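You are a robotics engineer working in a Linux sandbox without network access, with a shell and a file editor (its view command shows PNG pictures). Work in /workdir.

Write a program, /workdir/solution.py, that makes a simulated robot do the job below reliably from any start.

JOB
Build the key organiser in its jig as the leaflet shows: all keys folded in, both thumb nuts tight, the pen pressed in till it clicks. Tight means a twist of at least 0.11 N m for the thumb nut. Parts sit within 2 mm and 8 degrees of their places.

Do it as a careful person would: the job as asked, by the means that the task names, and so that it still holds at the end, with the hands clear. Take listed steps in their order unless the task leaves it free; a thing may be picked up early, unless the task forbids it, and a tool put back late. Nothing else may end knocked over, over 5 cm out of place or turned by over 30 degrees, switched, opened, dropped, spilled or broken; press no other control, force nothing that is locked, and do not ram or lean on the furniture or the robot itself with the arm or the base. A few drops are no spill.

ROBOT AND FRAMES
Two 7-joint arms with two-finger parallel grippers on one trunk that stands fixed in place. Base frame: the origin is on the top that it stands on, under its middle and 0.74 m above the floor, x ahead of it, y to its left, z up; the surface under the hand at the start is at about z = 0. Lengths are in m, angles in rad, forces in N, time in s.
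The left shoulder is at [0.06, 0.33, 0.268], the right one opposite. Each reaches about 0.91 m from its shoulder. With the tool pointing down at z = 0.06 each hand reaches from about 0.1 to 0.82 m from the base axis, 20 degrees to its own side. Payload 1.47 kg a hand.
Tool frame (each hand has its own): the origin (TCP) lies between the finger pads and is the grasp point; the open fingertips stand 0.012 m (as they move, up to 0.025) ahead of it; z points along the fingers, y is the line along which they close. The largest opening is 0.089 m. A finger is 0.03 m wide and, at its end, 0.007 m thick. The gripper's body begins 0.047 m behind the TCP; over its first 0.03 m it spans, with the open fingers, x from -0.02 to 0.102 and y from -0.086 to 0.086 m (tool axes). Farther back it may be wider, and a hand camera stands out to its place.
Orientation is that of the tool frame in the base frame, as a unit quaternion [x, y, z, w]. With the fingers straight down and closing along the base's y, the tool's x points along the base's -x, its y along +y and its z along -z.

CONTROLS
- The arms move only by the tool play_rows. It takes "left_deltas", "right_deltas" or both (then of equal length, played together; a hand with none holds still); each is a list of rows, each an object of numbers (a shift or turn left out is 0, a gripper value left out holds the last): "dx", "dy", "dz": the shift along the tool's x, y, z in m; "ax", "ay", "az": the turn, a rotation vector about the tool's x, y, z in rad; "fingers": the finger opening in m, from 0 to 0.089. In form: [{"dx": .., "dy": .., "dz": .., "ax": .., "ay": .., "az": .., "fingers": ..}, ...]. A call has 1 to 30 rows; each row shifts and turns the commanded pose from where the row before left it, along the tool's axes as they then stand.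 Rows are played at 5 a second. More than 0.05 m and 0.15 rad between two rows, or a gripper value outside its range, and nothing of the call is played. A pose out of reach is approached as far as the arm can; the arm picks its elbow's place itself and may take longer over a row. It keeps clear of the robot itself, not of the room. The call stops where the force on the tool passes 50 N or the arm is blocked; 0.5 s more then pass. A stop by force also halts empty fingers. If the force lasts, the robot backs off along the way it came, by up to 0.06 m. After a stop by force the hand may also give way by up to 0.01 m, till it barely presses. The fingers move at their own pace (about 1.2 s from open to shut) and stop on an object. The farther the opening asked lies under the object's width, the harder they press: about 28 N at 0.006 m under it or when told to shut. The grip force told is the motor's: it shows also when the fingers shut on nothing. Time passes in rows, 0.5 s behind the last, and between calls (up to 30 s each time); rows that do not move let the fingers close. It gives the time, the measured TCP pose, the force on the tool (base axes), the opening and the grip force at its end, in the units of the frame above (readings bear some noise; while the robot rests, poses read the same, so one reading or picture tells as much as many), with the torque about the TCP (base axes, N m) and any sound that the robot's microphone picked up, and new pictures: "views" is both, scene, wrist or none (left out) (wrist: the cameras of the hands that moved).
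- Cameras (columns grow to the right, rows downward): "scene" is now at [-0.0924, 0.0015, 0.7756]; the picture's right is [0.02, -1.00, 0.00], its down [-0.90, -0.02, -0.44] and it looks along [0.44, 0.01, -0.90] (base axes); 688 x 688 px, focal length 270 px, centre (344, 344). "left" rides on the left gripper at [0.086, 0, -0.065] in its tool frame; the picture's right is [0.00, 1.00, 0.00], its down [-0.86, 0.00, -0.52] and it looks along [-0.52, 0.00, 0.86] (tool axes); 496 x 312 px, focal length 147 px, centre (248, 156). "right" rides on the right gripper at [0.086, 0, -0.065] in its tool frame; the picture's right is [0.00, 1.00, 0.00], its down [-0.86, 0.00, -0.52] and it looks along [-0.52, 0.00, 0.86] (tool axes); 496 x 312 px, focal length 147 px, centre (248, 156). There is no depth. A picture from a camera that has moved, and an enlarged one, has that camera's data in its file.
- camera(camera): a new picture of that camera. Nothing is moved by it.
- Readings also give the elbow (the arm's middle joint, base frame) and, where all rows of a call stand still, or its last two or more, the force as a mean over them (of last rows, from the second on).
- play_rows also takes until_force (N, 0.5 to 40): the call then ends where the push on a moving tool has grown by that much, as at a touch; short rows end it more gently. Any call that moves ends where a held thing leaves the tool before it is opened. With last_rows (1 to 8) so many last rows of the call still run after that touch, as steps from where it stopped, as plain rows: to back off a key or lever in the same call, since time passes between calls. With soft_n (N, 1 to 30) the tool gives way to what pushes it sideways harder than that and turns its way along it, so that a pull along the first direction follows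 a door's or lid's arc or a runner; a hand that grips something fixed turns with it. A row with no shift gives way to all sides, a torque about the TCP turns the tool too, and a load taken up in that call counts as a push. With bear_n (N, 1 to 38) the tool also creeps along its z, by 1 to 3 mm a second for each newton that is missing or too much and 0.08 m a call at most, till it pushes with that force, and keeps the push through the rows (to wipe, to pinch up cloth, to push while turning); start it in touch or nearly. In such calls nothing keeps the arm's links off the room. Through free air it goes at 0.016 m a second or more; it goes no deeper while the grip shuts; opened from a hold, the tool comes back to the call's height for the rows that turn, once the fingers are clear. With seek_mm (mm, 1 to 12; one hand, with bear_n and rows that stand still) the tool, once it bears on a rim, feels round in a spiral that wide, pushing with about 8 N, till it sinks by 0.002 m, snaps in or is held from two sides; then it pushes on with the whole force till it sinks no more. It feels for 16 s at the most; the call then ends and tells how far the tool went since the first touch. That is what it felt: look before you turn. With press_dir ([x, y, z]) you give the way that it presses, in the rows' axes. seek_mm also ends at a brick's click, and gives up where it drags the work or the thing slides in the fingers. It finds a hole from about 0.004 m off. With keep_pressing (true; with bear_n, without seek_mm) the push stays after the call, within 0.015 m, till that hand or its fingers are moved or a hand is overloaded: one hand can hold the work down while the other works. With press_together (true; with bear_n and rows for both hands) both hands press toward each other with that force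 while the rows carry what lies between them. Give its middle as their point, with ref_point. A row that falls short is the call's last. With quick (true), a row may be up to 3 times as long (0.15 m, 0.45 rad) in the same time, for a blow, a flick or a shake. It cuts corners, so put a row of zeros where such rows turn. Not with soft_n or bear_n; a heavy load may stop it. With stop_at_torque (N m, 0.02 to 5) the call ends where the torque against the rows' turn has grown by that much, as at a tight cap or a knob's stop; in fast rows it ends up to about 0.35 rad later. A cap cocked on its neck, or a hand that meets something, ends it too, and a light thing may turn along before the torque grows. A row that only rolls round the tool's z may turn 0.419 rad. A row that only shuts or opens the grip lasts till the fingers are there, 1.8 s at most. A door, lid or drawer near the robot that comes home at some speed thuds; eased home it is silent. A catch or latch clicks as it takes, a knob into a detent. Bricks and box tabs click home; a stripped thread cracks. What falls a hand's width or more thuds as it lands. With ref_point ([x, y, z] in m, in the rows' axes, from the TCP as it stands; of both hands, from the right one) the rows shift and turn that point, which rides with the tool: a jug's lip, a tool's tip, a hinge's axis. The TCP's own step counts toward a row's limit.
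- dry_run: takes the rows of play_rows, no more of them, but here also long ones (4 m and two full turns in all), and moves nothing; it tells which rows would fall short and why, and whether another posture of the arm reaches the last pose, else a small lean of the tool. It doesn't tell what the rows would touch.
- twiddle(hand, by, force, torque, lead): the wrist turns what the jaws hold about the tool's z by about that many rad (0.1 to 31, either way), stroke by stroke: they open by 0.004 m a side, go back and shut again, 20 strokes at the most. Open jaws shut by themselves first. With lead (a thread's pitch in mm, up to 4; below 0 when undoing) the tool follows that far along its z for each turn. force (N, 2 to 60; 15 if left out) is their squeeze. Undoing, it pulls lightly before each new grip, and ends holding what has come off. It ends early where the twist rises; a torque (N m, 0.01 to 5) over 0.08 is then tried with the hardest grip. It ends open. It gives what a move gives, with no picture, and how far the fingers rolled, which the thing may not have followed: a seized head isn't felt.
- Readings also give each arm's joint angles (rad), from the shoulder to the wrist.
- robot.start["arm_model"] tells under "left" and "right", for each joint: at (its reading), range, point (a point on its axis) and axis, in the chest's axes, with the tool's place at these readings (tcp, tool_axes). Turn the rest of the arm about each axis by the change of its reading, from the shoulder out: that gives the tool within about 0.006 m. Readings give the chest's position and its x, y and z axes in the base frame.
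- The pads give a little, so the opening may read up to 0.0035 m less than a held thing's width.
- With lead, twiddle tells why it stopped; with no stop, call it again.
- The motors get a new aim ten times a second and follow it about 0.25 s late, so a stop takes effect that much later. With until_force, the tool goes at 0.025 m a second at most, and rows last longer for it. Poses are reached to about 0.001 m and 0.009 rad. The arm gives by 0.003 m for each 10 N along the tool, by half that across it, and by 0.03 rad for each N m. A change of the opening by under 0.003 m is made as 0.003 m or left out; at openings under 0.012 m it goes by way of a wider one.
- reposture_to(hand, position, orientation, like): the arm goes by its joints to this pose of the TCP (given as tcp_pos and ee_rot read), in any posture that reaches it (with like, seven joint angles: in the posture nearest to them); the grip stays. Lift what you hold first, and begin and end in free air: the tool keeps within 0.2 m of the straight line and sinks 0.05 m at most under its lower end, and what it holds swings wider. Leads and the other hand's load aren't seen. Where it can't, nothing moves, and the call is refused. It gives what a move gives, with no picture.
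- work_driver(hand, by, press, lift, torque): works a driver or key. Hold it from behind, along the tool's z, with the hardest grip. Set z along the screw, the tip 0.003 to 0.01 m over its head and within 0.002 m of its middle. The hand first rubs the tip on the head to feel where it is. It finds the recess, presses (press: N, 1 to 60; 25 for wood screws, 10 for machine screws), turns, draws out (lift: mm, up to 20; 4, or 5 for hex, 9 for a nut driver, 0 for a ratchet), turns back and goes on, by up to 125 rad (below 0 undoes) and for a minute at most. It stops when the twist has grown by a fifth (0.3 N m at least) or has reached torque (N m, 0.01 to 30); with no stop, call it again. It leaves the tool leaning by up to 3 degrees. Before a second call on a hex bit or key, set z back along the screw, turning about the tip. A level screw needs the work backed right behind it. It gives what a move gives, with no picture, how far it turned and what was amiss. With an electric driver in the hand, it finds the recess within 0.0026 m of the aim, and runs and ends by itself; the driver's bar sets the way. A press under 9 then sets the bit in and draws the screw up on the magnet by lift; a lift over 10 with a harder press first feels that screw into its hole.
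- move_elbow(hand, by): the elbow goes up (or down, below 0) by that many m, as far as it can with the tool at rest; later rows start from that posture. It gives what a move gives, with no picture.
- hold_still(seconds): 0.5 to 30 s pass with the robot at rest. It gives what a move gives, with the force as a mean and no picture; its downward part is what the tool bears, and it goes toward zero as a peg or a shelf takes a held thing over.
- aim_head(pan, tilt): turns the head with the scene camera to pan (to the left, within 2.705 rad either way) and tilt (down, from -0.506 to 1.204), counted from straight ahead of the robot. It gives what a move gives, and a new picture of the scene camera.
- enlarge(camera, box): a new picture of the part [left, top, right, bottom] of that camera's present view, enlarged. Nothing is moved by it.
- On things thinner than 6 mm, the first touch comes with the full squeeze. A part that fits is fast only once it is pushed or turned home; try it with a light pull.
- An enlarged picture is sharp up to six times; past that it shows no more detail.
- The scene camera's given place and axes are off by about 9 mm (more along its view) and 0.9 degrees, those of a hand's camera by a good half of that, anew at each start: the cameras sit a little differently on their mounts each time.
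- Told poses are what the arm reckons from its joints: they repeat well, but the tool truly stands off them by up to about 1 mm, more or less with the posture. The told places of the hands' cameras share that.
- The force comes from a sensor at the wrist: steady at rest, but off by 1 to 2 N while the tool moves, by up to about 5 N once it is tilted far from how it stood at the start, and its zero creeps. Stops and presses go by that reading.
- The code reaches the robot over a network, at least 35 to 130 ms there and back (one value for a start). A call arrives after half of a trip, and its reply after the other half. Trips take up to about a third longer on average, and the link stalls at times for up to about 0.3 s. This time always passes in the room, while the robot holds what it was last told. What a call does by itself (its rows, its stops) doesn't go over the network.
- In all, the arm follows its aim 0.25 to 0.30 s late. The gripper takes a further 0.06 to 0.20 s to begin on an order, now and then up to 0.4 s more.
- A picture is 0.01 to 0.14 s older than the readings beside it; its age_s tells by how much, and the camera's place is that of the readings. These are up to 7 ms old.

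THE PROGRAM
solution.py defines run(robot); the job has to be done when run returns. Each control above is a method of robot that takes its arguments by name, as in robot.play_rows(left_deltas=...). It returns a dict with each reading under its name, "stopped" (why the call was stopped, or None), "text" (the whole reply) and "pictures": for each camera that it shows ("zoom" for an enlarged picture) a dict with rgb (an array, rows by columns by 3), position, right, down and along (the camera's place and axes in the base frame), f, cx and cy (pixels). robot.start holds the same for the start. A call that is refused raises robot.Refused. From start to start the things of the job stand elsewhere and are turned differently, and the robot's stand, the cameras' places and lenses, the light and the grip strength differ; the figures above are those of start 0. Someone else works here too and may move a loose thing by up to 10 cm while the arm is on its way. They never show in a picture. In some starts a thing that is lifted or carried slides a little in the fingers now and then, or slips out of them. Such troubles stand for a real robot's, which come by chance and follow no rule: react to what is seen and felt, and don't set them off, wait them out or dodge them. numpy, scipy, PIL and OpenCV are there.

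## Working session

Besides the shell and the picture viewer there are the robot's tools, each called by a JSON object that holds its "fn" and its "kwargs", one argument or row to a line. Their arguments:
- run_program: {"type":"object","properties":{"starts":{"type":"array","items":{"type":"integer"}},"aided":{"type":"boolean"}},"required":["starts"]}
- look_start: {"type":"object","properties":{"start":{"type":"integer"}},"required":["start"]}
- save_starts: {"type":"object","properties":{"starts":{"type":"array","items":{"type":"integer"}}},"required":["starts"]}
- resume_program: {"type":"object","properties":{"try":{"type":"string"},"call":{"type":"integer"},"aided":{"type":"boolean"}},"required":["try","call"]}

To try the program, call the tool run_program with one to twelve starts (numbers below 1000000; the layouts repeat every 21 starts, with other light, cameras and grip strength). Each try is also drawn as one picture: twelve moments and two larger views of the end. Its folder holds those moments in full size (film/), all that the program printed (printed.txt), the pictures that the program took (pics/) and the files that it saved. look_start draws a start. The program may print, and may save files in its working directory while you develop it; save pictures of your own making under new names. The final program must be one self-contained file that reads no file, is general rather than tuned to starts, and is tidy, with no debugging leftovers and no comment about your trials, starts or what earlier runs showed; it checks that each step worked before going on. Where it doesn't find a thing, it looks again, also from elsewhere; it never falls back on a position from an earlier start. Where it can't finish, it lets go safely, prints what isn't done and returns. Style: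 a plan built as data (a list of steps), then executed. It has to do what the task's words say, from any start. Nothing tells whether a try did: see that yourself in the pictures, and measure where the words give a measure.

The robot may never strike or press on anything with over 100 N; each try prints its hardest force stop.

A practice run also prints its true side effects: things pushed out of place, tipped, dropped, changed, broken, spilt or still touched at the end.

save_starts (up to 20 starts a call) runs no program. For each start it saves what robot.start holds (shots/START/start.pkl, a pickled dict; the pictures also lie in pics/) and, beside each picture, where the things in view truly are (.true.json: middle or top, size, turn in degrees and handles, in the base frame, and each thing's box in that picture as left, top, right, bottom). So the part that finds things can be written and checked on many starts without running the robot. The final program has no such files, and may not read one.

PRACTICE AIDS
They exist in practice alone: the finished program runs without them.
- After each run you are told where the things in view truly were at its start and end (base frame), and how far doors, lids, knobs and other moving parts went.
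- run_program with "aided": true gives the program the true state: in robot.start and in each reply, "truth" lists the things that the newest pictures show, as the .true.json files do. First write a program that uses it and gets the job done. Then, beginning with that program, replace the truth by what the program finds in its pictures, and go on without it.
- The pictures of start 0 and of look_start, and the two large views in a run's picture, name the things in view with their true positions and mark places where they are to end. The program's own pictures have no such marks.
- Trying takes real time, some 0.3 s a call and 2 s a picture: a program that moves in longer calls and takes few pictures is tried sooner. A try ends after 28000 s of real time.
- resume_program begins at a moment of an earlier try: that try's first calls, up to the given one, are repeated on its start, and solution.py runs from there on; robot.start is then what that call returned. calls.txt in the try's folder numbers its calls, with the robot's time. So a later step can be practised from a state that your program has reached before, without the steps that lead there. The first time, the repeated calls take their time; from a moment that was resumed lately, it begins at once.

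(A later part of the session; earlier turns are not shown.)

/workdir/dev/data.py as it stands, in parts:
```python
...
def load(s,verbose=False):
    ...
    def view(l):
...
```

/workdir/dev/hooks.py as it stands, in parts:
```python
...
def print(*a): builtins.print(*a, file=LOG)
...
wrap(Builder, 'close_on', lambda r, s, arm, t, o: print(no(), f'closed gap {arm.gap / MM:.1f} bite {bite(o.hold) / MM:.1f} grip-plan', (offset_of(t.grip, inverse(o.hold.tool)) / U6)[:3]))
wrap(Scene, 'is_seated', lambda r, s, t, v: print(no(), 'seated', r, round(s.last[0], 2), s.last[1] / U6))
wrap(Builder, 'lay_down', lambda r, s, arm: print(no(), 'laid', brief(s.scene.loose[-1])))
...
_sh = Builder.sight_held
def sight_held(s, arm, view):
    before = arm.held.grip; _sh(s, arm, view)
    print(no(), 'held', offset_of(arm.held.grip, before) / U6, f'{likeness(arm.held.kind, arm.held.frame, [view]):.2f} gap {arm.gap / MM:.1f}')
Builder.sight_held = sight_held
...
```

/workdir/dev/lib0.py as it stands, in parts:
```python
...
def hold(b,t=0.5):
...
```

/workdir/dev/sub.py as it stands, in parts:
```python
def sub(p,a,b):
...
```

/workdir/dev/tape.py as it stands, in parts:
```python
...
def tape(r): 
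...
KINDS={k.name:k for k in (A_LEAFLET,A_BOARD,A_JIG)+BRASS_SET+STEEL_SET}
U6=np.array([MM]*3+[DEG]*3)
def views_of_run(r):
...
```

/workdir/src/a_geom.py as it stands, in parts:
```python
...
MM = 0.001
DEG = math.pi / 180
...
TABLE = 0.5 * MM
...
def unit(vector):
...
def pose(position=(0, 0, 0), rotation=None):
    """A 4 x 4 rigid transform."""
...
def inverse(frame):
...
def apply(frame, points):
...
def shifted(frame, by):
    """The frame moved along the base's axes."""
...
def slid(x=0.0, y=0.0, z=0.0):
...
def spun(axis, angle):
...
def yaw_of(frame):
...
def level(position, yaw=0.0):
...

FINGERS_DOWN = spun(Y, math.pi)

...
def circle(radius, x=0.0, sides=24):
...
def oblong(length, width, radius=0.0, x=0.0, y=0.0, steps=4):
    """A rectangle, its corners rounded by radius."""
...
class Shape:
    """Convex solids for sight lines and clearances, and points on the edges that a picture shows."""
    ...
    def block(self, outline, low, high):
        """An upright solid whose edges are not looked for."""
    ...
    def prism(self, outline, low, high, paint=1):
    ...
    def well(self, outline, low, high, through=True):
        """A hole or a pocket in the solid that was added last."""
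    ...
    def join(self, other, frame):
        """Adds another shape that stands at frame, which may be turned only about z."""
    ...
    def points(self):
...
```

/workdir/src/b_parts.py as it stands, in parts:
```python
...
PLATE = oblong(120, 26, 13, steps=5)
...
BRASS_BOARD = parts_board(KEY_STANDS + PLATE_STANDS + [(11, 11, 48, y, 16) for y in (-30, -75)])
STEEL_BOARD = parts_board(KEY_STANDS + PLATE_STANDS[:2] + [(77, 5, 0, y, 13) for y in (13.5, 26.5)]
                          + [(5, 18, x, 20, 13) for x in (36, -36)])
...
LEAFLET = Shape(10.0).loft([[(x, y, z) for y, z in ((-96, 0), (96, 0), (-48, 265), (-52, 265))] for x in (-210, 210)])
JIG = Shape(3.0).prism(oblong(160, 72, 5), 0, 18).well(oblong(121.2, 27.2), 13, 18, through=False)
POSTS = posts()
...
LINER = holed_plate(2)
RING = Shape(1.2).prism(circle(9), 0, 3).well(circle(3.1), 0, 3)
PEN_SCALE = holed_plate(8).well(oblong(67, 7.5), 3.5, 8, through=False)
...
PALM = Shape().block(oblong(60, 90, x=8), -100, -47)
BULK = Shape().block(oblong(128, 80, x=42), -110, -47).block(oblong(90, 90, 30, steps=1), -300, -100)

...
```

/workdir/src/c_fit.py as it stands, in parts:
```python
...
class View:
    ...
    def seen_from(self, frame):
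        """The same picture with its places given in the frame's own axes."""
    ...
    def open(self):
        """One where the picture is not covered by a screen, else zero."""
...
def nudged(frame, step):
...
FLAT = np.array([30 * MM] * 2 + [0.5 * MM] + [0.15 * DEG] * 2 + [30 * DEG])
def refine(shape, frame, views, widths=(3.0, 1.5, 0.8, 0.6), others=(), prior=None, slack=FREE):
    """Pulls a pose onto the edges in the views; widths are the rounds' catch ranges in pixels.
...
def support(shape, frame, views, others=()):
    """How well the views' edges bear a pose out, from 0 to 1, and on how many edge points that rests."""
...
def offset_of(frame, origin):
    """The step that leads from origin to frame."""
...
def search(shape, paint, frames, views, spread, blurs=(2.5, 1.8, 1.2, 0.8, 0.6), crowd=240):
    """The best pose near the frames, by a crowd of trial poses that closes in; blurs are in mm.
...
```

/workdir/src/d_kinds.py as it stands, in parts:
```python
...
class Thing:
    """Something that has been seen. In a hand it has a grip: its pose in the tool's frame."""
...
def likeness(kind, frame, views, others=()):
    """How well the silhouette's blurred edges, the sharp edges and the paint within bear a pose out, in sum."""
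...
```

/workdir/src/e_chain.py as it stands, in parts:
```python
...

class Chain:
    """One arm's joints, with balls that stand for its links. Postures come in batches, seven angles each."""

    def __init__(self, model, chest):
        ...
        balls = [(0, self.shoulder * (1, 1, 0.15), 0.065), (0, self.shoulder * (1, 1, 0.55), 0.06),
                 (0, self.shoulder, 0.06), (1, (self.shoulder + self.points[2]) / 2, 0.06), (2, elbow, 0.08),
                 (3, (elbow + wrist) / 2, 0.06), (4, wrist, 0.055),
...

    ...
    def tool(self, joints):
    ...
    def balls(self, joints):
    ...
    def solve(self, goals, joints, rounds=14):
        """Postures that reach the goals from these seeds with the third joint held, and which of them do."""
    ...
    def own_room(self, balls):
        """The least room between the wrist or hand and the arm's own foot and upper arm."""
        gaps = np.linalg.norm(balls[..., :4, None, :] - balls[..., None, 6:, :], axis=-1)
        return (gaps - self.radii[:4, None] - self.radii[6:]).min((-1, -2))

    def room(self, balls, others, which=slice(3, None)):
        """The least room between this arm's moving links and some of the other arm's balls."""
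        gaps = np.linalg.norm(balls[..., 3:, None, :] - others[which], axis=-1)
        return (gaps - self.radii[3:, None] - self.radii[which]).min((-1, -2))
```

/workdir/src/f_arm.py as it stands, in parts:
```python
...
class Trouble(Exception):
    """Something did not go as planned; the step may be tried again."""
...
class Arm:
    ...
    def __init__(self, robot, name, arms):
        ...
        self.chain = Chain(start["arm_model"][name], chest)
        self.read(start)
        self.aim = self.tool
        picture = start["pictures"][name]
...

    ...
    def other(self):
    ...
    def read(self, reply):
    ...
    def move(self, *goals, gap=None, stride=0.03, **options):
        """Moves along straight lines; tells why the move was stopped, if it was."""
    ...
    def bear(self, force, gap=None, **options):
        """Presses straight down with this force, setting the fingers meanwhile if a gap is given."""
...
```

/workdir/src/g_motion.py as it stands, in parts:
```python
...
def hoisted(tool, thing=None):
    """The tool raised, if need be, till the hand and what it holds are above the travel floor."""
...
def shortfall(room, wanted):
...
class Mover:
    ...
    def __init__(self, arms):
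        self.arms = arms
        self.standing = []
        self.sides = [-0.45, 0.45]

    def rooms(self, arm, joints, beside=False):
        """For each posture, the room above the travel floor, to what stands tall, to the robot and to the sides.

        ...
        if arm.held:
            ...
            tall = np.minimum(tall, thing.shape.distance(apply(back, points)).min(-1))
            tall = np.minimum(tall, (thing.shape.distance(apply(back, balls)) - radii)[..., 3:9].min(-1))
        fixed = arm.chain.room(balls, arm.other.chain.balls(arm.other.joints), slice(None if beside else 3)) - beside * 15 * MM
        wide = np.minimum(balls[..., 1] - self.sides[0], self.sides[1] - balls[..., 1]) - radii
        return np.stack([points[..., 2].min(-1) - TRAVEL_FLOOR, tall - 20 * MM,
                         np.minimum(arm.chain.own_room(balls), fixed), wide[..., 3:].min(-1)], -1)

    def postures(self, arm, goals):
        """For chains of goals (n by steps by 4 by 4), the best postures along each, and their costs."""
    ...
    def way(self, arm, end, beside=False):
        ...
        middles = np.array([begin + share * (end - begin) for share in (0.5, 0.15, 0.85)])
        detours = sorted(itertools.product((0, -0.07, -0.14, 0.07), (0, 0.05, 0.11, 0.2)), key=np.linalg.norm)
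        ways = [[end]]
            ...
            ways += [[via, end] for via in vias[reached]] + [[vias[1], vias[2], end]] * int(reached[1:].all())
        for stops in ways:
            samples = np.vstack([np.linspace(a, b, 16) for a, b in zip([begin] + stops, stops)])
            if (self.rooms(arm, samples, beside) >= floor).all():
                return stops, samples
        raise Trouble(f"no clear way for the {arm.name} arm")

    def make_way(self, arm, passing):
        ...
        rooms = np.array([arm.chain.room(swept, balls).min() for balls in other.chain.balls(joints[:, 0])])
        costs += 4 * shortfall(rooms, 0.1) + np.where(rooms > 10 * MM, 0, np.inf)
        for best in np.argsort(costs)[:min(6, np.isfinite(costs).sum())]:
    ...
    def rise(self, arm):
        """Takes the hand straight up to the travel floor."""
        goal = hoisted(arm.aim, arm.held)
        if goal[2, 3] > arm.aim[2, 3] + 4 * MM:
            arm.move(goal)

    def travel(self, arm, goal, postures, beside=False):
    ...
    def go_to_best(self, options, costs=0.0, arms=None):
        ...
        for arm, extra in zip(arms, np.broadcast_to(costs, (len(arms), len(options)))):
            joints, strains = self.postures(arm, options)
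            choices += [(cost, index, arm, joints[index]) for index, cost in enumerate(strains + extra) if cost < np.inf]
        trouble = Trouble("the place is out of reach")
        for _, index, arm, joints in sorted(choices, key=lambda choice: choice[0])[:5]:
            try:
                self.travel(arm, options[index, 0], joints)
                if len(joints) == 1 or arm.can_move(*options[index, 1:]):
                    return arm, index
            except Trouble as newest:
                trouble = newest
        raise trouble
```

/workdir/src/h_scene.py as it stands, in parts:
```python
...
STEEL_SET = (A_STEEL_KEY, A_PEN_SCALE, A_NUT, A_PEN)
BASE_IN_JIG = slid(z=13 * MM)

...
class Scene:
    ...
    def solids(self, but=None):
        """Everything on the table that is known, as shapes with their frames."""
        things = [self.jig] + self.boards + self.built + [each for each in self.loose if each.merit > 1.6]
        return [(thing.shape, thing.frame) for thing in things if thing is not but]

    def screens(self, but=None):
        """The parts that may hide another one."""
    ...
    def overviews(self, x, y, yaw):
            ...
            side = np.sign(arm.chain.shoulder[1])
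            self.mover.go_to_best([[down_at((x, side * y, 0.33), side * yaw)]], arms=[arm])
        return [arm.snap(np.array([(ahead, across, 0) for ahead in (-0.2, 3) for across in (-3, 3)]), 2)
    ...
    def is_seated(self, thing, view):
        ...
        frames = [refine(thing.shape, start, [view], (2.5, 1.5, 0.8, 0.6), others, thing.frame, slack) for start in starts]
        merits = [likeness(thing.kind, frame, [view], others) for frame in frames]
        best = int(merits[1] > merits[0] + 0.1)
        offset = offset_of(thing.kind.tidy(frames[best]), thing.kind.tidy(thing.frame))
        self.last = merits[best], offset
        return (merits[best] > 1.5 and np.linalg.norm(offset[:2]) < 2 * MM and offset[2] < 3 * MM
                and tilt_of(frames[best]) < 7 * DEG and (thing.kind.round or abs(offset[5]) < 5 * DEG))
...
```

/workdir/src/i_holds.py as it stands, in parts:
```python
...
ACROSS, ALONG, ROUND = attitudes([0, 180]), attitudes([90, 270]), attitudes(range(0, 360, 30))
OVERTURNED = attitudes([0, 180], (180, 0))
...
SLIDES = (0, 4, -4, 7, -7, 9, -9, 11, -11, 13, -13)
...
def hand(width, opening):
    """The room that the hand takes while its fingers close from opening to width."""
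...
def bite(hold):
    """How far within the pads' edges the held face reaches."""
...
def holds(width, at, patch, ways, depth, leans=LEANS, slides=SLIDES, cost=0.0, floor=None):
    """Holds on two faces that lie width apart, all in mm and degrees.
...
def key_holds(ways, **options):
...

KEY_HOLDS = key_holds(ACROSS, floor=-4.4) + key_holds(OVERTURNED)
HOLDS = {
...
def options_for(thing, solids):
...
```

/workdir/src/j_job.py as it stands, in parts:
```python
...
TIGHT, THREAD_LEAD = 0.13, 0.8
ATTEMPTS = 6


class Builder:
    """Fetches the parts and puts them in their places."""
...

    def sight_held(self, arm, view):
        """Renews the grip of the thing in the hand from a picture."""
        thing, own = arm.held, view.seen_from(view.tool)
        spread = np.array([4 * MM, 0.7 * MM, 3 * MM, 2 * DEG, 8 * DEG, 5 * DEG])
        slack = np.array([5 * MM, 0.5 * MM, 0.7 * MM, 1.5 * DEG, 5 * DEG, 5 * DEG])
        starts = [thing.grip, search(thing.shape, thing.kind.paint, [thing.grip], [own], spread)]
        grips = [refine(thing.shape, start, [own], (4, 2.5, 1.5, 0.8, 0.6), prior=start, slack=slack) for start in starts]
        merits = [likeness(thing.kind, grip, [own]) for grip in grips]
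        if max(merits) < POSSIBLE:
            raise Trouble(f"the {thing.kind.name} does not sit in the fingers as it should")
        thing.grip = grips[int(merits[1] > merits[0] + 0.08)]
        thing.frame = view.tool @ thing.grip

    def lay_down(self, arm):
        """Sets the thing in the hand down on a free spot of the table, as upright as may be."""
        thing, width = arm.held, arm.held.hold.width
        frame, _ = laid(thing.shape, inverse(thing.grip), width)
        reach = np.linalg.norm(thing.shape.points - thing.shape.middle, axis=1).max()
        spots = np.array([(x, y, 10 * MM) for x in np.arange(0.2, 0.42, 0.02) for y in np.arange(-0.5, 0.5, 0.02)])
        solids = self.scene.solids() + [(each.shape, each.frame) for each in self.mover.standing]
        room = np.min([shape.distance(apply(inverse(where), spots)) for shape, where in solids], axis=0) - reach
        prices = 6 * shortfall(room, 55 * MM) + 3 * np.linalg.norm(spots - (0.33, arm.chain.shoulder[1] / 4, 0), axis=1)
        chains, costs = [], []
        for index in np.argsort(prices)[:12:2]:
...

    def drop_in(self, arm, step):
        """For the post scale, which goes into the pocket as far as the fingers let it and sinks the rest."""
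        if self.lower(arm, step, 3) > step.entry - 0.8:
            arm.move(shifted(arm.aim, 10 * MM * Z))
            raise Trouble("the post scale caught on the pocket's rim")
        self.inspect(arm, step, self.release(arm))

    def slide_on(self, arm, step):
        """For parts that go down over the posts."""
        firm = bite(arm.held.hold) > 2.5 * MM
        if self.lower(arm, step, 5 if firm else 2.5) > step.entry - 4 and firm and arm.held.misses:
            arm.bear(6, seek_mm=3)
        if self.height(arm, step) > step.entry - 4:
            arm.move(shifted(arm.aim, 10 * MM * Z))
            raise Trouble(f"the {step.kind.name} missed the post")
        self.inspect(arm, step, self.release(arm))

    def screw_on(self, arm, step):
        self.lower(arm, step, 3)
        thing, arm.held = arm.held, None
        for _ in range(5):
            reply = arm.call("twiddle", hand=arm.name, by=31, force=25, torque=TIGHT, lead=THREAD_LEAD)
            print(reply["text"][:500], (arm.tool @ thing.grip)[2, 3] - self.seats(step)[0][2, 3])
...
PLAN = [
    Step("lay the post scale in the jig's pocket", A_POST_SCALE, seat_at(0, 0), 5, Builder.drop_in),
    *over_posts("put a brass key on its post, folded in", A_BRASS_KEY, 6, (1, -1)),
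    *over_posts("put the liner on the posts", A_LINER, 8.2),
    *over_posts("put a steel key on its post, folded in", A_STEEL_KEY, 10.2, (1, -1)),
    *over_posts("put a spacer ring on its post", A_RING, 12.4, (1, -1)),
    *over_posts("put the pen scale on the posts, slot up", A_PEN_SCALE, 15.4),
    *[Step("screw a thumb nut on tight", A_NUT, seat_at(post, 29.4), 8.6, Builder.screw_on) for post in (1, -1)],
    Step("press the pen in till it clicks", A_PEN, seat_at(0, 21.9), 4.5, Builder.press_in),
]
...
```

{"fn": "resume_program", "kwargs": {
  "try": "017_start5",
  "call": 25,
  "aided": true
}}

```text
start 5: the program ran to its end; ended at 330 s after 203 calls; force stops 0; side effects: none; picture: runs/018_start5/film.png
truly, at the start (base frame, m): key jig middle [0.198, -0.065, 0.009], turned -56.0 degrees; post scale middle [0.15, 0.149, 0.023], turned 77.0 degrees; brass door key middle [0.23, 0.208, 0.017], turned -90.0 degrees; brass door key middle [0.185, 0.208, 0.017], turned -90.0 degrees; steel door key middle [0.23, -0.332, 0.017], turned -90.0 degrees; steel door key middle [0.185, -0.332, 0.017], turned -90.0 degrees; liner plate middle [0.28, 0.18, 0.017], turned -90.0 degrees; spacer ring middle [0.23, 0.132, 0.018], turned -90.0 degrees; spacer ring middle [0.179, 0.135, 0.016], turned -98.0 degrees; pen scale middle [0.33, -0.36, 0.02], turned -90.0 degrees; thumb nut middle [0.146, -0.382, 0.008], turned -129.0 degrees; thumb nut middle [0.26, -0.438, 0.014], turned -117.0 degrees; mini pen middle [0.28, -0.359, 0.015], turned -90.0 degrees; key organiser leaflet middle [0.51, -0.037, 0.133], turned -88.0 degrees; key organiser parts board middle [0.26, 0.18, 0.009], turned -90.0 degrees; key organiser parts board middle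 [0.26, -0.36, 0.008], turned -90.0 degrees
truly, at the end (base frame, m): key jig middle [0.198, -0.065, 0.009], turned -56.0 degrees; post scale middle [0.15, 0.149, 0.023], turned 77.0 degrees; brass door key middle [0.23, 0.208, 0.017], turned -90.0 degrees; brass door key middle [0.185, 0.208, 0.017], turned -90.0 degrees; steel door key middle [0.23, -0.332, 0.017], turned -90.0 degrees; steel door key middle [0.185, -0.332, 0.017], turned -90.0 degrees; liner plate middle [0.28, 0.18, 0.017], turned -90.0 degrees; spacer ring middle [0.23, 0.132, 0.018], turned -90.0 degrees; spacer ring middle [0.179, 0.135, 0.016], turned -98.0 degrees; pen scale middle [0.33, -0.36, 0.02], turned -90.0 degrees; thumb nut middle [0.26, -0.438, 0.014], turned -117.0 degrees; mini pen middle [0.28, -0.359, 0.015], turned -90.0 degrees; key organiser parts board middle [0.26, -0.36, 0.008], turned -90.0 degrees; key organiser parts board middle [0.26, 0.18, 0.009], turned -90.0 degrees; key organiser leaflet middle [0.51, -0.037, 0.133], turned -88.0 degrees
skip 0 0 0 no clear way for the left arm
skip 0 0 45 no clear way for the left arm
skip 0 0 90 no clear way for the left arm
skip 0 0 135 no clear way for the left arm
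skip 0 0 180 no clear way for the left arm
skip 0 0 225 no clear way for the left arm
skip 0 0 270 no clear way for the left arm
skip 0 0 315 no clear way for the left arm
98
```

```bash
cd /workdir; cat > /tmp/a.py <<'E'
import pickle,re,numpy as np
P=pickle.load(open('/workdir/runs/018_start5/probe.pkl','rb'))
print(P[0]['text']); print(P[0]['other'], P[-1]['other'])
rows={}
for p in P:
    m=re.search(r'row (\d)[^(]*\(row (\d): ([^;]*); short by ([\d.]+) m and ([\d.]+) rad',p['text'])
    why={'the arm would meet the other arm':'o',"the arm would meet the robot's body":'b'}.get(m.group(3),m.group(3)[:25]) if m else p['text'][:30]
    rows.setdefault((p['arm'],p['gap'],p['beta'],p['lean']),[]).append(f"{p['yaw']}:"+(f"{(70+1000*float(m.group(4))):.0f}{why}"+(f"/r{m.group(2)}" if m.group(2)!='2' else '')+(f"/{m.group(5)}" if float(m.group(5))>.02 else '') if m else why))
for k,v in rows.items(): print(k,*v)
E
python3 /tmp/a.py
```

```text
left hand would fall short: row 2 (row 2: the arm would meet the other arm; short by 0.11 m and 0.0 rad; no clear posture reaches the last pose from here)
[-0.74  -0.497 -0.017  2.3   -0.01   1.342 -0.051] [ 0.099 -0.469 -0.009  2.281 -0.003  1.33   0.091]
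('left', 0.035, 50, 0) 0:180o 45:180o 90:180o 135:180o 180:180o 225:178o 270:180o 315:180o
('left', 0.035, 50, 20) 0:140b 45:105b 90:125b 135:108b 180:97o 225:105b 270:125b 315:109b
('left', 0.035, 50, 38) 0:104b 45:108b 90:114b 135:111b 180:95b 225:108b 270:114b 315:111b
('left', 0.07, 0, 0) 0:188o 45:149o 90:170b 135:149o 180:149o 225:149o 270:183o 315:149o
('right', 0.035, 0, 0) 0:183joint 4 at its end (1 is  45:194b 90:183joint 4 at its end (1 is  135:183joint 4 at its end (1 is  180:183joint 4 at its end (1 is  225:183joint 4 at its end (1 is  270:183joint 4 at its end (1 is  315:183joint 4 at its end (1 is 
('right', 0.035, 0, 20) 45:118b 90:130b 135:118b 180:98b 225:112b 270:130b 315:118b
('right', 0.035, 0, 38) 45:115b 90:119b 135:115b 180:97b 225:115b 270:119b 315:115b
('right', 0.035, 50, 0) 0:181joint 4 at its end (1 is  45:194b 90:181joint 4 at its end (1 is  135:183joint 4 at its end (1 is  180:183joint 4 at its end (1 is  225:183joint 4 at its end (1 is  270:183joint 4 at its end (1 is  315:183joint 4 at its end (1 is 
('right', 0.035, 50, 20) 45:104b 90:125b 135:118b 180:92b 225:102b 270:125b 315:118b
('right', 0.035, 50, 38) 45:107b 90:114b 135:109b 180:93b 225:107b 270:114b 315:109b
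('right', 0.035, -40, 0) 0:183joint 4 at its end (1 is  45:199b 90:183joint 4 at its end (1 is  135:183joint 4 at its end (1 is  180:183joint 4 at its end (1 is  225:181joint 4 at its end (1 is  270:183joint 4 at its end (1 is  315:181joint 4 at its end (1 is 
('right', 0.035, -40, 20) 45:111b 90:126b 135:118b 180:97b 225:109b 270:126b 315:109b
('right', 0.035, -40, 38) 45:112b 90:115b 135:109b 180:95b 225:112b 270:115b 315:109b
```

```bash
cd /workdir; export OMP_NUM_THREADS=1; cat > /tmp/a.py <<'E'
exec(open('/workdir/dev/tape.py').read())
import re
np.set_printoptions(precision=2)
P=pickle.load(open('/workdir/runs/018_start5/probe.pkl','rb')); T=pickle.load(open('/workdir/runs/017_start5/tape.pkl','rb')); S=T['start']
chest=pose(S['chest position'],np.transpose(S['chest axes'])); C={n:Chain(S['arm_model'][n],chest) for n in('left','right')}
foot=np.array([.06,-.33,0])
for p in P:
    m=re.search(r'\(row (\d): ([^;]*); short by ([\d.]+) m',p['text']); d=float(m.group(3)); why=m.group(2)[-9:]
    if 'joint' in m.group(2) or p['beta']==-40: continue
    t=shifted(p['end'],unit(p['low'][:3,3]-p['end'][:3,3])*d)
    pts=apply(t,hand(p['gap'],p['gap']).skin); r=np.linalg.norm((pts-foot)[:,:2],axis=1)
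    c=C[p['arm']]; j=p['joints'][None]
    for g in (p['low'],t): j,ok=c.solve(g[None],j)
    o=C['left' if p['arm']=='right' else 'right']; b=c.balls(j)[0]; ob=o.balls(p['other'])
    G=(np.linalg.norm(b[3:9,None]-ob[None],axis=-1)-c.radii[3:9,None]-c.radii); k=np.unravel_index(G.argmin(),G.shape)
    G2=(np.linalg.norm(b[6:9,None]-b[None,:4],axis=-1)-c.radii[6:9,None]-c.radii[:4]); k2=np.unravel_index(G2.argmin(),G2.shape)
    print(p['arm'][0],p['gap'],p['beta'],p['lean'],p['yaw'],why,'r by z',[int(r[(pts[:,2]>a)&(pts[:,2]<=e)].min(initial=.999)*1000) for a,e in((0,.02),(.02,.04),(.04,.07),(.07,.11),(.11,.16))],'links',int(G.min()*1000),k[0]+3,k[1],'own',int(G2.min()*1000),k2[0]+6,k2[1])
print(C['right'].points, C['right'].rest)
E
python3 /tmp/a.py
```

```text
l 0.035 50 0 0 other arm r by z [164, 164, 162, 74, 74] links 69 7 2 own 291 6 3
l 0.035 50 0 45 other arm r by z [151, 144, 122, 89, 89] links 69 7 2 own 291 6 3
l 0.035 50 0 90 other arm r by z [148, 146, 108, 114, 134] links 69 7 2 own 291 6 3
l 0.035 50 0 135 other arm r by z [151, 144, 122, 124, 136] links 69 7 2 own 291 6 3
l 0.035 50 0 180 other arm r by z [164, 164, 162, 158, 134] links 69 7 2 own 291 6 3
l 0.035 50 0 225 other arm r by z [149, 142, 120, 122, 134] links 67 7 2 own 294 6 3
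l 0.035 50 0 270 other arm r by z [148, 146, 108, 114, 134] links 69 7 2 own 291 6 3
l 0.035 50 0 315 other arm r by z [151, 144, 122, 89, 89] links 69 7 2 own 291 6 3
l 0.035 50 20 0 ot's body r by z [119, 121, 129, 56, 70] links 97 8 1 own 282 6 3
l 0.035 50 20 45 ot's body r by z [71, 72, 71, 49, 53] links 62 8 1 own 293 6 3
l 0.035 50 20 90 ot's body r by z [93, 89, 86, 70, 106] links 82 8 1 own 287 6 3
l 0.035 50 20 135 ot's body r by z [74, 75, 73, 72, 91] links 65 8 1 own 293 6 3
l 0.035 50 20 180 other arm r by z [76, 79, 87, 92, 88] links 55 8 1 own 295 6 3
l 0.035 50 20 225 ot's body r by z [71, 72, 71, 69, 88] links 62 8 1 own 293 6 3
l 0.035 50 20 270 ot's body r by z [93, 89, 86, 70, 106] links 82 8 1 own 293 6 3
l 0.035 50 20 315 ot's body r by z [75, 76, 74, 52, 55] links 66 8 1 own 292 6 3
l 0.035 50 38 0 ot's body r by z [80, 80, 96, 86, 49] links 103 8 1 own 288 6 3
l 0.035 50 38 45 ot's body r by z [80, 72, 82, 82, 72] links 107 8 1 own 287 6 3
l 0.035 50 38 90 ot's body r by z [116, 78, 85, 81, 111] links 113 8 1 own 286 6 3
l 0.035 50 38 135 ot's body r by z [83, 75, 85, 90, 115] links 110 8 1 own 287 6 3
l 0.035 50 38 180 ot's body r by z [71, 72, 87, 105, 121] links 95 8 1 own 291 6 3
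l 0.035 50 38 225 ot's body r by z [80, 72, 82, 87, 112] links 107 8 1 own 287 6 3
l 0.035 50 38 270 ot's body r by z [116, 78, 85, 81, 111] links 113 8 1 own 286 6 3
l 0.035 50 38 315 ot's body r by z [83, 75, 85, 85, 74] links 110 8 1 own 279 6 3
l 0.07 0 0 0 other arm r by z [175, 175, 171, 82, 82] links 68 6 2 own 376 6 3
l 0.07 0 0 45 other arm r by z [109, 109, 89, 65, 65] links 37 6 2 own 371 6 3
l 0.07 0 0 90 ot's body r by z [121, 121, 83, 90, 125] links 52 6 2 own 374 6 3
l 0.07 0 0 135 other arm r by z [109, 109, 89, 90, 105] links 35 6 2 own 371 6 3
l 0.07 0 0 180 other arm r by z [137, 137, 132, 127, 104] links 34 6 2 own 371 6 3
l 0.07 0 0 225 other arm r by z [109, 109, 89, 90, 105] links 36 6 2 own 371 6 3
l 0.07 0 0 270 other arm r by z [134, 134, 95, 103, 138] links 45 6 2 own 377 6 3
l 0.07 0 0 315 other arm r by z [109, 109, 89, 65, 65] links 38 6 2 own 371 6 3
r 0.035 0 0 45 ot's body r by z [165, 157, 136, 102, 102] links 504 4 4 own 3 6 2
r 0.035 0 20 45 ot's body r by z [84, 85, 83, 58, 60] links 504 4 4 own 17 6 2
r 0.035 0 20 90 ot's body r by z [98, 94, 90, 75, 111] links 508 4 4 own 29 6 2
r 0.035 0 20 135 ot's body r by z [84, 85, 83, 80, 101] links 510 4 4 own 17 6 2
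r 0.035 0 20 180 ot's body r by z [77, 80, 88, 93, 89] links 512 4 4 own -2 6 2
r 0.035 0 20 225 ot's body r by z [78, 79, 77, 75, 95] links 513 4 4 own 11 6 2
r 0.035 0 20 270 ot's body r by z [98, 94, 90, 75, 111] links 510 4 4 own 29 6 2
r 0.035 0 20 315 ot's body r by z [84, 85, 83, 58, 60] links 510 4 4 own 17 6 2
r 0.035 0 38 45 ot's body r by z [87, 79, 89, 89, 78] links 513 4 4 own 92 6 2
r 0.035 0 38 90 ot's body r by z [121, 83, 90, 86, 116] links 513 4 5 own 96 6 2
r 0.035 0 38 135 ot's body r by z [87, 79, 89, 94, 119] links 514 4 4 own 92 6 2
r 0.035 0 38 180 ot's body r by z [73, 73, 89, 107, 123] links 511 4 4 own 74 6 2
r 0.035 0 38 225 ot's body r by z [87, 79, 89, 94, 119] links 514 4 4 own 92 6 2
r 0.035 0 38 270 ot's body r by z [121, 83, 90, 86, 116] links 514 4 5 own 96 6 2
r 0.035 0 38 315 ot's body r by z [87, 79, 89, 89, 78] links 515 4 4 own 92 6 2
r 0.035 50 0 45 ot's body r by z [165, 157, 136, 102, 102] links 412 7 11 own 3 6 2
r 0.035 50 20 45 ot's body r by z [70, 71, 70, 48, 52] links 421 7 2 own 3 6 2
r 0.035 50 20 90 ot's body r by z [93, 89, 86, 70, 106] links 403 7 11 own 24 6 2
r 0.035 50 20 135 ot's body r by z [84, 85, 83, 80, 101] links 409 7 11 own 17 6 2
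r 0.035 50 20 180 ot's body r by z [72, 74, 82, 87, 83] links 428 7 2 own -8 6 2
r 0.035 50 20 225 ot's body r by z [68, 69, 68, 67, 85] links 422 7 2 own 1 6 2
r 0.035 50 20 270 ot's body r by z [93, 89, 86, 70, 106] links 403 7 11 own 24 6 2
r 0.035 50 20 315 ot's body r by z [84, 85, 83, 58, 60] links 409 7 11 own 17 6 2
r 0.035 50 38 45 ot's body r by z [79, 71, 81, 81, 71] links 366 7 11 own 84 6 2
r 0.035 50 38 90 ot's body r by z [116, 78, 85, 81, 111] links 360 7 11 own 91 6 2
r 0.035 50 38 135 ot's body r by z [81, 73, 83, 88, 113] links 365 7 11 own 85 6 2
r 0.035 50 38 180 ot's body r by z [69, 70, 85, 103, 119] links 379 7 11 own 70 6 2
r 0.035 50 38 225 ot's body r by z [79, 71, 81, 86, 111] links 366 7 11 own 84 6 2
r 0.035 50 38 270 ot's body r by z [116, 78, 85, 81, 111] links 360 7 11 own 91 6 2
r 0.035 50 38 315 ot's body r by z [81, 73, 83, 83, 73] links 364 7 11 own 86 6 2
[[ 0.06 -0.33  0.27]
 [ 0.06 -0.33  0.27]
 [ 0.02 -0.27  0.55]
 [ 0.05 -0.31  0.56]
 [ 0.22 -0.61  0.52]
 [ 0.22 -0.61  0.52]
 [ 0.26 -0.68  0.43]] [-1.02 -0.26 -0.03  2.17 -0.01  1.23  2.1 ]
```

```bash
cd /workdir; export OMP_NUM_THREADS=1; cat > /tmp/a.py <<'E'
exec(open('/workdir/dev/tape.py').read())
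np.set_printoptions(precision=2)
Vs=[e for r in ('017_start18','017_start15') for e in views_of_run(r)]
for t in (5.5,6,6.5,7):
    sh=Shape().prism(PLATE,0,t).join(POSTS,np.eye(4)); o=[]
    for e in Vs:
        if e['held']=='post scale':
            own=e['view'].seen_from(e['tool']); f=refine(sh,e['grip'],[own],(4,2.5,1.5,.8,.6,.6)); o.append((round(support(sh,f,[own])[0],2),(offset_of(f,e['grip'])/U6)[:3]))
    print(t,o)
for L,W,R in ((160,72,5),(159.4,71.4,5),(159,71,5),(159.4,71.4,3),(159.4,71.4,7),(159,71.6,5)):
    sh=Shape(3.0).prism(oblong(L,W,R),0,18).well(oblong(121.2,27.2),13.4,18,through=False); o=[]
    for e in Vs:
        if e['why'] in('present','inspect'):
            v=e['view']; base=e['jig']@slid(z=14*MM); oth=[(KINDS[k].shape,base@s) for k,s in e['built']]+([(KINDS[e['held']].shape,e['tool']@e['grip'])] if e['held'] else [])
            j=refine(sh,e['jig'],[v],(3,2,1.2,.8,.6),oth,level(e['jig'][:3,3],yaw_of(e['jig'])),np.array([30*MM]*3+[.01*DEG]*2+[30*DEG]))
            o.append((*(j[:3,3]/MM),support(sh,j,[v],oth)[0]))
    o=np.array(o); a=o[:,0]>350; print(L,W,R,o[:,2:].mean(0),o[a,:3].std(0),o[~a,:3].std(0))
E
python3 /tmp/a.py
```

```text
5.5 [(np.float64(0.63), array([-0.41,  0.07, -0.23])), (np.float64(0.54), array([-0.04, -0.11,  0.48])), (np.float64(0.59), array([-0.17, -0.03, -0.12]))]
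6 [(np.float64(0.64), array([-0.48,  0.07,  0.31])), (np.float64(0.53), array([ 0.05, -0.09,  0.71])), (np.float64(0.56), array([-0.21, -0.03,  0.32]))]
6.5 [(np.float64(0.65), array([-0.56,  0.06,  0.96])), (np.float64(0.56), array([-0.31, -0.11,  1.88])), (np.float64(0.57), array([-0.37, -0.02,  1.15]))]
7 [(np.float64(0.64), array([-0.65,  0.06,  1.44])), (np.float64(0.57), array([-0.26, -0.12,  2.34])), (np.float64(0.59), array([-0.32, -0.03,  1.62]))]
160 72 5 [-0.71  0.64] [0.36 0.47 0.36] [0.39 0.2  0.31]
159.4 71.4 5 [0.08 0.66] [0.22 0.35 0.39] [0.3  0.18 0.32]
159 71 5 [0.65 0.62] [0.32 0.43 0.4 ] [0.41 0.31 0.4 ]
159.4 71.4 3 [0.01 0.63] [0.25 0.32 0.4 ] [0.39 0.23 0.37]
159.4 71.4 7 [0.14 0.64] [0.22 0.37 0.36] [0.3  0.19 0.32]
159 71.6 5 [0.05 0.65] [0.25 0.34 0.35] [0.32 0.22 0.33]
```

```bash
cd /workdir; export OMP_NUM_THREADS=1; grep -n "TABLE" src/*.py | cut -c1-170
```

```text
src/a_geom.py:15:TABLE = 0.5 * MM
src/c_fit.py:217:        return np.concatenate(terms + [guess[3:6] / DEG, [(guess[8] - TABLE) / (0.7 * MM)], guess[6:]])
src/d_kinds.py:97:RESTING_HEIGHTS = TABLE + np.array([0, 8, 16, 18]) * MM
src/d_kinds.py:190:        frame = level(np.r_[frame[:2, 3], TABLE], yaw_of(frame))
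src/d_kinds.py:195:        things.append(Thing(kind, level(np.r_[frame[:2, 3], TABLE], yaw_of(frame)), seeing, np.mean(marks)))
src/h_scene.py:47:        rooms = [points[..., 2] - TABLE] + [shape.distance(apply(inverse(frame), points)) for shape, frame in slabs]
src/h_scene.py:123:        board.frame = level(np.r_[frame[:2, 3], TABLE], yaw_of(frame) + math.pi * (frame[0, 1] < 0))
src/h_scene.py:204:        frame = refine(JIG, frame, [view], (3, 2, 1.2, 0.8, 0.6), others, level(np.r_[frame[:2, 3], TABLE], yaw_of(frame)),
src/i_holds.py:88:    room = own[..., 2].min(1) - TABLE
src/i_holds.py:108:    return shifted(frame, Z * (TABLE - min(own, tips))), max(own - tips, 0)
src/j_job.py:157:        thing.frame = thing.kind.tidy(shifted(thing.frame, Z * (TABLE - apply(thing.frame, thing.shape.points)[:, 2].min())))
```

```bash
cd /workdir; export OMP_NUM_THREADS=1; cat > /tmp/e.py <<'E'
exec(open('/workdir/dev/sub.py').read())
sub('a_geom.py','TABLE = 0.5 * MM\n','')
sub('a_geom.py','''FINGERS_DOWN = spun''','''def on_table(frame):
    """The frame stood level on the table."""
    return level(frame[:3, 3] * (1, 1, 0), yaw_of(frame))


FINGERS_DOWN = spun''')
sub('a_geom.py','oblong(160, 72, 5), 0, 18).well(oblong(121.2, 27.2), 13, 18','oblong(159.4, 71.4, 5), 0, 18).well(oblong(121.2, 27.2), 13.4, 18')
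sub('a_geom.py','RING = Shape(1.2).prism(circle(9), 0, 3)','RING = Shape(1.2).prism(circle(8.85), 0, 3)')
sub('a_geom.py','''BULK = Shape()''','''FOOT = Shape().block(circle(82), 0, 65).block(circle(56), 65, 320)
BULK = Shape()''')
sub('c_fit.py','[(guess[8] - TABLE) / (0.7 * MM)]','[guess[8] / (0.7 * MM)]')
sub('d_kinds.py','TABLE + np.array([0, 8, 16, 18])','np.array([0, 8, 16, 18])')
sub('d_kinds.py','frame = level(np.r_[frame[:2, 3], TABLE], yaw_of(frame))\n','frame = on_table(frame)\n')
sub('d_kinds.py','level(np.r_[frame[:2, 3], TABLE], yaw_of(frame))','on_table(frame)')
sub('h_scene.py','[points[..., 2] - TABLE]','[points[..., 2]]')
sub('h_scene.py','level(np.r_[frame[:2, 3], TABLE], yaw_of(frame) + math.pi * (frame[0, 1] < 0))','on_table(frame) @ spun(Z, math.pi * (frame[0, 1] < 0))')
sub('h_scene.py','''others, level(np.r_[frame[:2, 3], TABLE], yaw_of(frame)),
                       np.array([30 * MM, 30 * MM, MM, 0.2 * DEG, 0.2 * DEG, 30 * DEG]))''','''others, on_table(frame), FLAT)''')
sub('h_scene.py','slid(z=13 * MM)','slid(z=13.4 * MM)')
sub('h_scene.py','''        return [(thing.shape, thing.frame) for thing in things if thing is not but]

    def screens''','''        return [(thing.shape, thing.frame) for thing in things if thing is not but] + [(FOOT, arm.foot) for arm in self.arms]

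    def screens''')
sub('h_scene.py','''        merits = [likeness(thing.kind, frame, [view], others) for frame in frames]
        best = int(merits[1] > merits[0] + 0.1)''','''        merits = [support(thing.shape, frame, [view], others)[0] for frame in frames]
        best = int(merits[1] > merits[0] + 0.05)''')
sub('h_scene.py','self.last = merits[best], offset','self.last = merits[best], offset, likeness(thing.kind, frames[best], [view], others)')
sub('h_scene.py','merits[best] > 1.5 and','merits[best] > 0.4 and')
sub('i_holds.py','own[..., 2].min(1) - TABLE','own[..., 2].min(1)')
sub('i_holds.py','Z * (TABLE - min(own, tips))','-Z * min(own, tips)')
sub('i_holds.py','''KEY_HOLDS = key_holds(ACROSS, floor=-4.4) + key_holds(OVERTURNED)''','''KEY_HOLDS = (key_holds(ACROSS, floor=-4.4) + key_holds(OVERTURNED)
             + holds(54.8, (16.4, -1, 1.1), (1, 2.2), ALONG, 5.5, slides=SLIDES[:7], cost=1.5, floor=-4.4))''')
sub('j_job.py','Z * (TABLE - apply(thing.frame, thing.shape.points)[:, 2].min())','-Z * apply(thing.frame, thing.shape.points)[:, 2].min()')
sub('f_arm.py','''        self.read(start)
''','''        self.foot = pose(self.chain.shoulder * (1, 1, 0))
        self.read(start)
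''')
# chain
sub('e_chain.py','''class Chain:''','''COLUMN, MOVING, ARM, UPPER_ARM, WRIST_AND_HAND = slice(3), slice(3, None), slice(3, 11), slice(6), slice(8, None)


class Chain:''')
sub('e_chain.py','''(0, self.shoulder, 0.06), (1, (self.shoulder + self.points[2]) / 2, 0.06), (2, elbow, 0.08),''','''(0, self.shoulder, 0.06), *[(0, self.shoulder + side * self.axes[1], 0.06) for side in (-0.058, 0.058)],
                 (1, (self.shoulder + self.points[2]) / 2, 0.06), (2, elbow, 0.08),''')
sub('e_chain.py','''balls[..., :4, None, :] - balls[..., None, 6:, :], axis=-1)
        return (gaps - self.radii[:4, None] - self.radii[6:])''','''balls[..., UPPER_ARM, None, :] - balls[..., None, WRIST_AND_HAND, :], axis=-1)
        return (gaps - self.radii[UPPER_ARM, None] - self.radii[WRIST_AND_HAND])''')
sub('e_chain.py','which=slice(3, None))','which=MOVING)')
sub('e_chain.py','balls[..., 3:, None, :] - others[which]','balls[..., MOVING, None, :] - others[which]')
sub('e_chain.py','self.radii[3:, None] - self.radii[which]','self.radii[MOVING, None] - self.radii[which]')
sub('g_motion.py','[..., 3:9].min(-1))','[..., ARM].min(-1))')
sub('g_motion.py','''        fixed = arm.chain.room(balls, arm.other.chain.balls(arm.other.joints), slice(None if beside else 3)) - beside * 15 * MM
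''','''        others = arm.other.chain.balls(arm.other.joints)
        fixed = arm.chain.room(balls, others, slice(None)) - 15 * MM if beside else arm.chain.room(balls, others, COLUMN)
''')
sub('g_motion.py','wide[..., 3:].min(-1)','wide[..., MOVING].min(-1)')
sub('g_motion.py','(0, 0.05, 0.11, 0.2))','(0, 0.05, 0.11, 0.2, -0.06, -0.13))')
sub('g_motion.py','''        for stops in ways:
            samples = np.vstack([np.linspace(a, b, 16) for a, b in zip([begin] + stops, stops)])
            if (self.rooms(arm, samples, beside) >= floor).all():
                return stops, samples
''','''        for leeway in (0, 12 * MM):
            for stops in ways:
                samples = np.vstack([np.linspace(a, b, 16) for a, b in zip([begin] + stops, stops)])
                if (self.rooms(arm, samples, beside) >= floor - leeway).all():
                    return stops, samples
''')
sub('g_motion.py','''        """Takes the hand straight up to the travel floor."""
        goal = hoisted(arm.aim, arm.held)
        if goal[2, 3] > arm.aim[2, 3] + 4 * MM:
            arm.move(goal)
''','''        """Takes the hand straight up to the travel floor, and away from an arm's foot if that is near."""
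        goal = hoisted(arm.aim, arm.held)
        if goal[2, 3] > arm.aim[2, 3] + 4 * MM:
            arm.move(goal)
        for each in self.arms:
            away = (goal[:3, 3] - each.foot[:3, 3]) * (1, 1, 0)
            if np.linalg.norm(away) < 0.15:
                arm.move(shifted(goal, 0.18 * unit(away) - away))
''')
sub('g_motion.py','''        self.standing = []
''','''        self.standing, self.failures = [], []
''')
sub('g_motion.py','''            joints, strains = self.postures(arm, options)
''','''            joints, strains = self.postures(arm, options)
            for failed, goal in self.failures:
                strains += 3 * (failed is arm) * (np.abs(options[:, -1] - goal).max((1, 2)) < 0.03)
''')
sub('g_motion.py','''                trouble = newest
''','''                trouble = newest
            self.failures.append((arm, options[index, -1]))
''')
sub('g_motion.py','[:5]:\n            try:\n                self.travel','[:6]:\n            try:\n                self.travel')
sub('g_motion.py','costs += 4 * shortfall(rooms, 0.1) +','costs += 5 * shortfall(rooms, 0.12) +')
sub('h_scene.py','side * y, 0.33), side * yaw','side * y, 0.32), side * yaw')
# held
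t=open('/workdir/src/j_job.py').read(); a=t.index('    def sight_held'); b=t.index('    def lay_down')
t=t[:a]+'''    def sight_held(self, arm, view):
        """Renews the grip of the thing in the hand from a picture.

        A small thing shows its depth poorly, so it is taken to keep that unless the picture says otherwise."""
        thing, own = arm.held, view.seen_from(view.tool)

        def fitted(start, depth):
            slack = np.array([5 * MM, 0.4 * MM, depth, 1.5 * DEG, 5 * DEG, 5 * DEG])
            grip = refine(thing.shape, start, [own], (4, 2.5, 1.5, 0.8, 0.6), prior=start, slack=slack)
            return support(thing.shape, grip, [own])[0], grip

        merit, grip = fitted(thing.grip, (0.7 if np.ptp(thing.shape.points) > 0.1 else 0.08) * MM)
        if merit < 0.5:
            starts = [nudged(thing.grip, np.array([x * MM, 0, 0, 0, tilt * DEG, 0]))
                      for x in (0, 3, -3, 6, -6, 10, -10) for tilt in (0, 10, -10)]
            starts.append(search(thing.shape, thing.kind.paint, [thing.grip], [own], SLIPPED))
            best = max((fitted(start, 0.5 * MM) for start in starts), key=lambda each: each[0])
            merit, grip = best if best[0] > merit + 0.08 else (merit, grip)
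        if merit < 0.3:
            raise Trouble(f"the {thing.kind.name} does not sit in the fingers as it should")
        thing.grip, thing.frame = grip, view.tool @ grip

'''+t[b:]
a=t.index('    def drop_in'); b=t.index('    def screw_on')
t=t[:a]+'''    def drop_in(self, arm, step):
        """For the post scale, which goes into the pocket as far as the fingers let it and sinks the rest."""
        if self.lower(arm, step, 3) > step.entry - 0.9 and arm.held.misses:
            arm.bear(6, seek_mm=2)
        if self.height(arm, step) > step.entry - 0.9:
            arm.move(shifted(arm.aim, 10 * MM * Z))
            raise Trouble("the post scale caught on the pocket's rim")
        self.inspect(arm, step, self.release(arm))

    def slide_on(self, arm, step):
        """For parts that go down over the posts; one that lands on a post's top feels round for it."""
        thing, firm = arm.held, bite(arm.held.hold) > 2.5 * MM
        early = self.lower(arm, step, 5 if firm else 2.5) - step.entry
        if early > -4 and firm:
            arm.bear(6, seek_mm=3)
        if self.height(arm, step) > step.entry - 4:
            thing.grip = inverse(arm.tool) @ shifted(thing.frame, -np.clip(early + 0.4, -2.5, 2.5) * MM * Z)
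            arm.move(shifted(arm.aim, 10 * MM * Z))
            raise Trouble(f"the {step.kind.name} missed the post")
        self.inspect(arm, step, self.release(arm))

'''+t[b:]
t=t.replace('ATTEMPTS = 6\n','ATTEMPTS = 6\nSLIPPED = np.array([5 * MM, 0.7 * MM, 4 * MM, 2 * DEG, 12 * DEG, 5 * DEG])\n')
for x,y in (('seat_at(0, 0), 5,','seat_at(0, 0), 4.6,'),('A_BRASS_KEY, 6,','A_BRASS_KEY, 6.8,'),('A_LINER, 8.2','A_LINER, 9.0'),('A_STEEL_KEY, 10.2','A_STEEL_KEY, 11.0'),('A_RING, 12.4','A_RING, 13.2'),('A_PEN_SCALE, 15.4','A_PEN_SCALE, 16.2'),('29.4), 8.6','30.2), 7.8'),('seat_at(0, 21.9)','seat_at(0, 22.7)')):
    assert x in t; t=t.replace(x,y)
open('/workdir/src/j_job.py','w').write(t)
sub('/workdir/dev/hooks.py',"round(s.last[0], 2), s.last[1] / U6))","round(s.last[0], 2), round(s.last[2], 2), s.last[1] / U6))")
sub('/workdir/dev/hooks.py',"f'{likeness(arm.held.kind, arm.held.frame, [view]):.2f} gap","f'{support(arm.held.shape, arm.held.frame, [view])[0]:.2f} gap")
E
python3 /tmp/e.py && python3 dev/build.py dev/hooks.py; cat > /tmp/a.py <<'E'
exec(open('/workdir/dev/tape.py').read())
np.set_printoptions(precision=2)
T=pickle.load(open('/workdir/runs/017_start5/tape.pkl','rb'))
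def unpack(d):
    t = Thing(KINDS[d['kind']], d['frame'], [], d['merit']); t.seat = d['seat']
    if d['shape']: t.shape = dict(B=BRASS_BOARD, S=STEEL_BOARD)[d['shape']]
    return t
class R: start=T['start']
for p in T['start']['pictures'].values(): p['rgb']=np.zeros(p['rgb'],'u1')
b=Builder(R,PLAN); c=b.scene; st=T['states'][-1]
c.jig, c.base, c.mover.sides = unpack(st['jig']), st['base'], st['sides']
c.boards, c.loose, c.built, c.mover.standing = ([unpack(d) for d in st[k]] for k in ('boards', 'loose', 'built', 'standing'))
for t in c.loose:
    t0=time.time(); O=options_for(t,c.solids(t))[:70]
    ch=np.array([[hoisted(o.tool @ slid(z=-40 * MM)), o.tool @ slid(z=-14 * MM), o.tool] for o in O])
    res=sorted(((o.cost+s,a.name[0],o.use,round(o.hold.width/MM),o.tool[:3,2],o.tool[:3,0],round(bite(o.hold)/MM,1)) for a in b.arms for o,s in zip(O,b.mover.postures(a,ch)[1])),key=lambda e:e[0])
    print(t.kind.name,t.centre,len(O),round(time.time()-t0,1))
    for r in res[:3]: print('   ',round(r[0],1),*r[1:])
E
python3 /tmp/a.py
```

```text
Traceback (most recent call last):
  File "/tmp/e.py", line 9, in <module>
    sub('a_geom.py','oblong(160, 72, 5), 0, 18).well(oblong(121.2, 27.2), 13, 18','oblong(159.4, 71.4, 5), 0, 18).well(oblong(121.2, 27.2), 13.4, 18')
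    ~~~^^^^^^^^^^^^^^^^^^^^^^^^^^^^^^^^^^^^^^^^^^^^^^^^^^^^^^^^^^^^^^^^^^^^^^^^^^^^^^^^^^^^^^^^^^^^^^^^^^^^^^^^^^^^^^^^^^^^^^^^^^^^^^^^^^^^^^^^^^^^^^^
  File "<string>", line 3, in sub
AssertionError: ('/workdir/src/a_geom.py', 'oblong(160, 72, 5), 0, 18).well(oblong(121.2, 27.2), 13, 18', 0)
Traceback (most recent call last):
  File "/tmp/a.py", line 1, in <module>
    exec(open('/workdir/dev/tape.py').read())
    ~~~~^^^^^^^^^^^^^^^^^^^^^^^^^^^^^^^^^^^^^
  File "<string>", line 1, in <module>
  File "<string>", line 2, in <module>
  File "/workdir/src/d_kinds.py", line 97, in <module>
    RESTING_HEIGHTS = TABLE + np.array([0, 8, 16, 18]) * MM
                      ^^^^^
NameError: name 'TABLE' is not defined
```

```bash
cd /workdir; export OMP_NUM_THREADS=1; python3 - <<'E'
L=open('/tmp/e.py').read().split('\n'); t='\n'.join([L[0]]+L[8:]).replace("sub('a_geom.py'","sub('b_parts.py'"); open('/tmp/e.py','w').write(t)
E
head -3 /tmp/e.py | cut -c1-100; python3 /tmp/e.py && python3 dev/build.py dev/hooks.py && python3 /tmp/a.py
```

```text
exec(open('/workdir/dev/sub.py').read())
sub('b_parts.py','oblong(160, 72, 5), 0, 18).well(oblong(121.2, 27.2), 13, 18','oblong(159.4, 71.4, 
sub('b_parts.py','RING = Shape(1.2).prism(circle(9), 0, 3)','RING = Shape(1.2).prism(circle(8.85), 0
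2151 lines
spacer ring [0.23 0.13 0.02] 70 1.3
    0.1 l fit 18 [-0. -0. -1.] [-1.  0.  0.] 5.0
    0.2 l fit 18 [-0. -0. -1.] [ 0. -1.  0.] 5.0
    0.2 r fit 18 [-0. -0. -1.] [ 1. -0. -0.] 5.0
spacer ring [0.18 0.14 0.02] 8 0.4
    2.3 r fit 18 [ 0.13 -0.07 -0.99] [ 0.86 -0.49  0.15] 3.6
    2.4 r fit 18 [ 0.13 -0.07 -0.99] [-0.86  0.49 -0.15] 3.6
    2.6 r fit 18 [ 0.28 -0.16 -0.95] [ 0.82 -0.47  0.32] 1.9
steel key [ 0.18 -0.33  0.02] 14 0.5
    2.4 l fit 55 [ 0. -0. -1.] [1.   0.01 0.  ] 5.1
    2.8 l fit 55 [-0.26 -0.   -0.97] [ 0.97  0.01 -0.26] 4.4
    3.3 r fit 55 [-0.44 -0.   -0.9 ] [ 0.9   0.01 -0.44] 4.0
steel key [ 0.23 -0.33  0.02] 36 1.0
    0.2 l fit 22 [-0. -0. -1.] [ 0.01 -1.    0.  ] 5.1
    0.6 l fit 22 [-0. -0. -1.] [-0.01  1.   -0.  ] 5.1
    0.9 l fit 22 [ 0.   -0.26 -0.97] [ 0.01 -0.97  0.26] 4.7
thumb nut [ 0.15 -0.38  0.01] 6 1.3
    8.7 r lay 20 [-0.51  0.59 -0.63] [-0.58  0.3   0.75] 2.3
    inf l lay 20 [ 0.12  0.15 -0.98] [ 0.76 -0.65 -0.  ] 4.2
    inf l lay 20 [-0.01  0.26 -0.97] [ 0.77 -0.61 -0.17] 4.4
pen scale [ 0.33 -0.36  0.02] 14 0.4
    -0.0 r fit 26 [ 0. -0. -1.] [ 0.01 -1.    0.  ] 6.5
    0.1 r fit 26 [ 0. -0. -1.] [-0.01  1.   -0.  ] 6.5
    0.5 r fit 26 [-0.    0.26 -0.97] [ 0.01 -0.97 -0.26] 6.2
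thumb nut [ 0.26 -0.44  0.01] 12 0.1
    0.3 r fit 20 [ 0.  0. -1.] [-0.87 -0.5  -0.  ] 5.5
    0.3 r fit 20 [ 0.  0. -1.] [-0.5  -0.87 -0.  ] 5.5
    0.3 r fit 20 [ 0.  0. -1.] [ 0. -1. -0.] 5.5
pen [ 0.28 -0.36  0.02] 14 0.1
    0.5 r fit 6 [ 0.  0. -1.] [-0.01 -1.   -0.  ] 5.0
    0.6 r fit 6 [ 0.  0. -1.] [0.01 1.   0.  ] 5.0
    0.8 r fit 6 [ 0.    0.26 -0.97] [-0.01 -0.97 -0.26] 4.0
```

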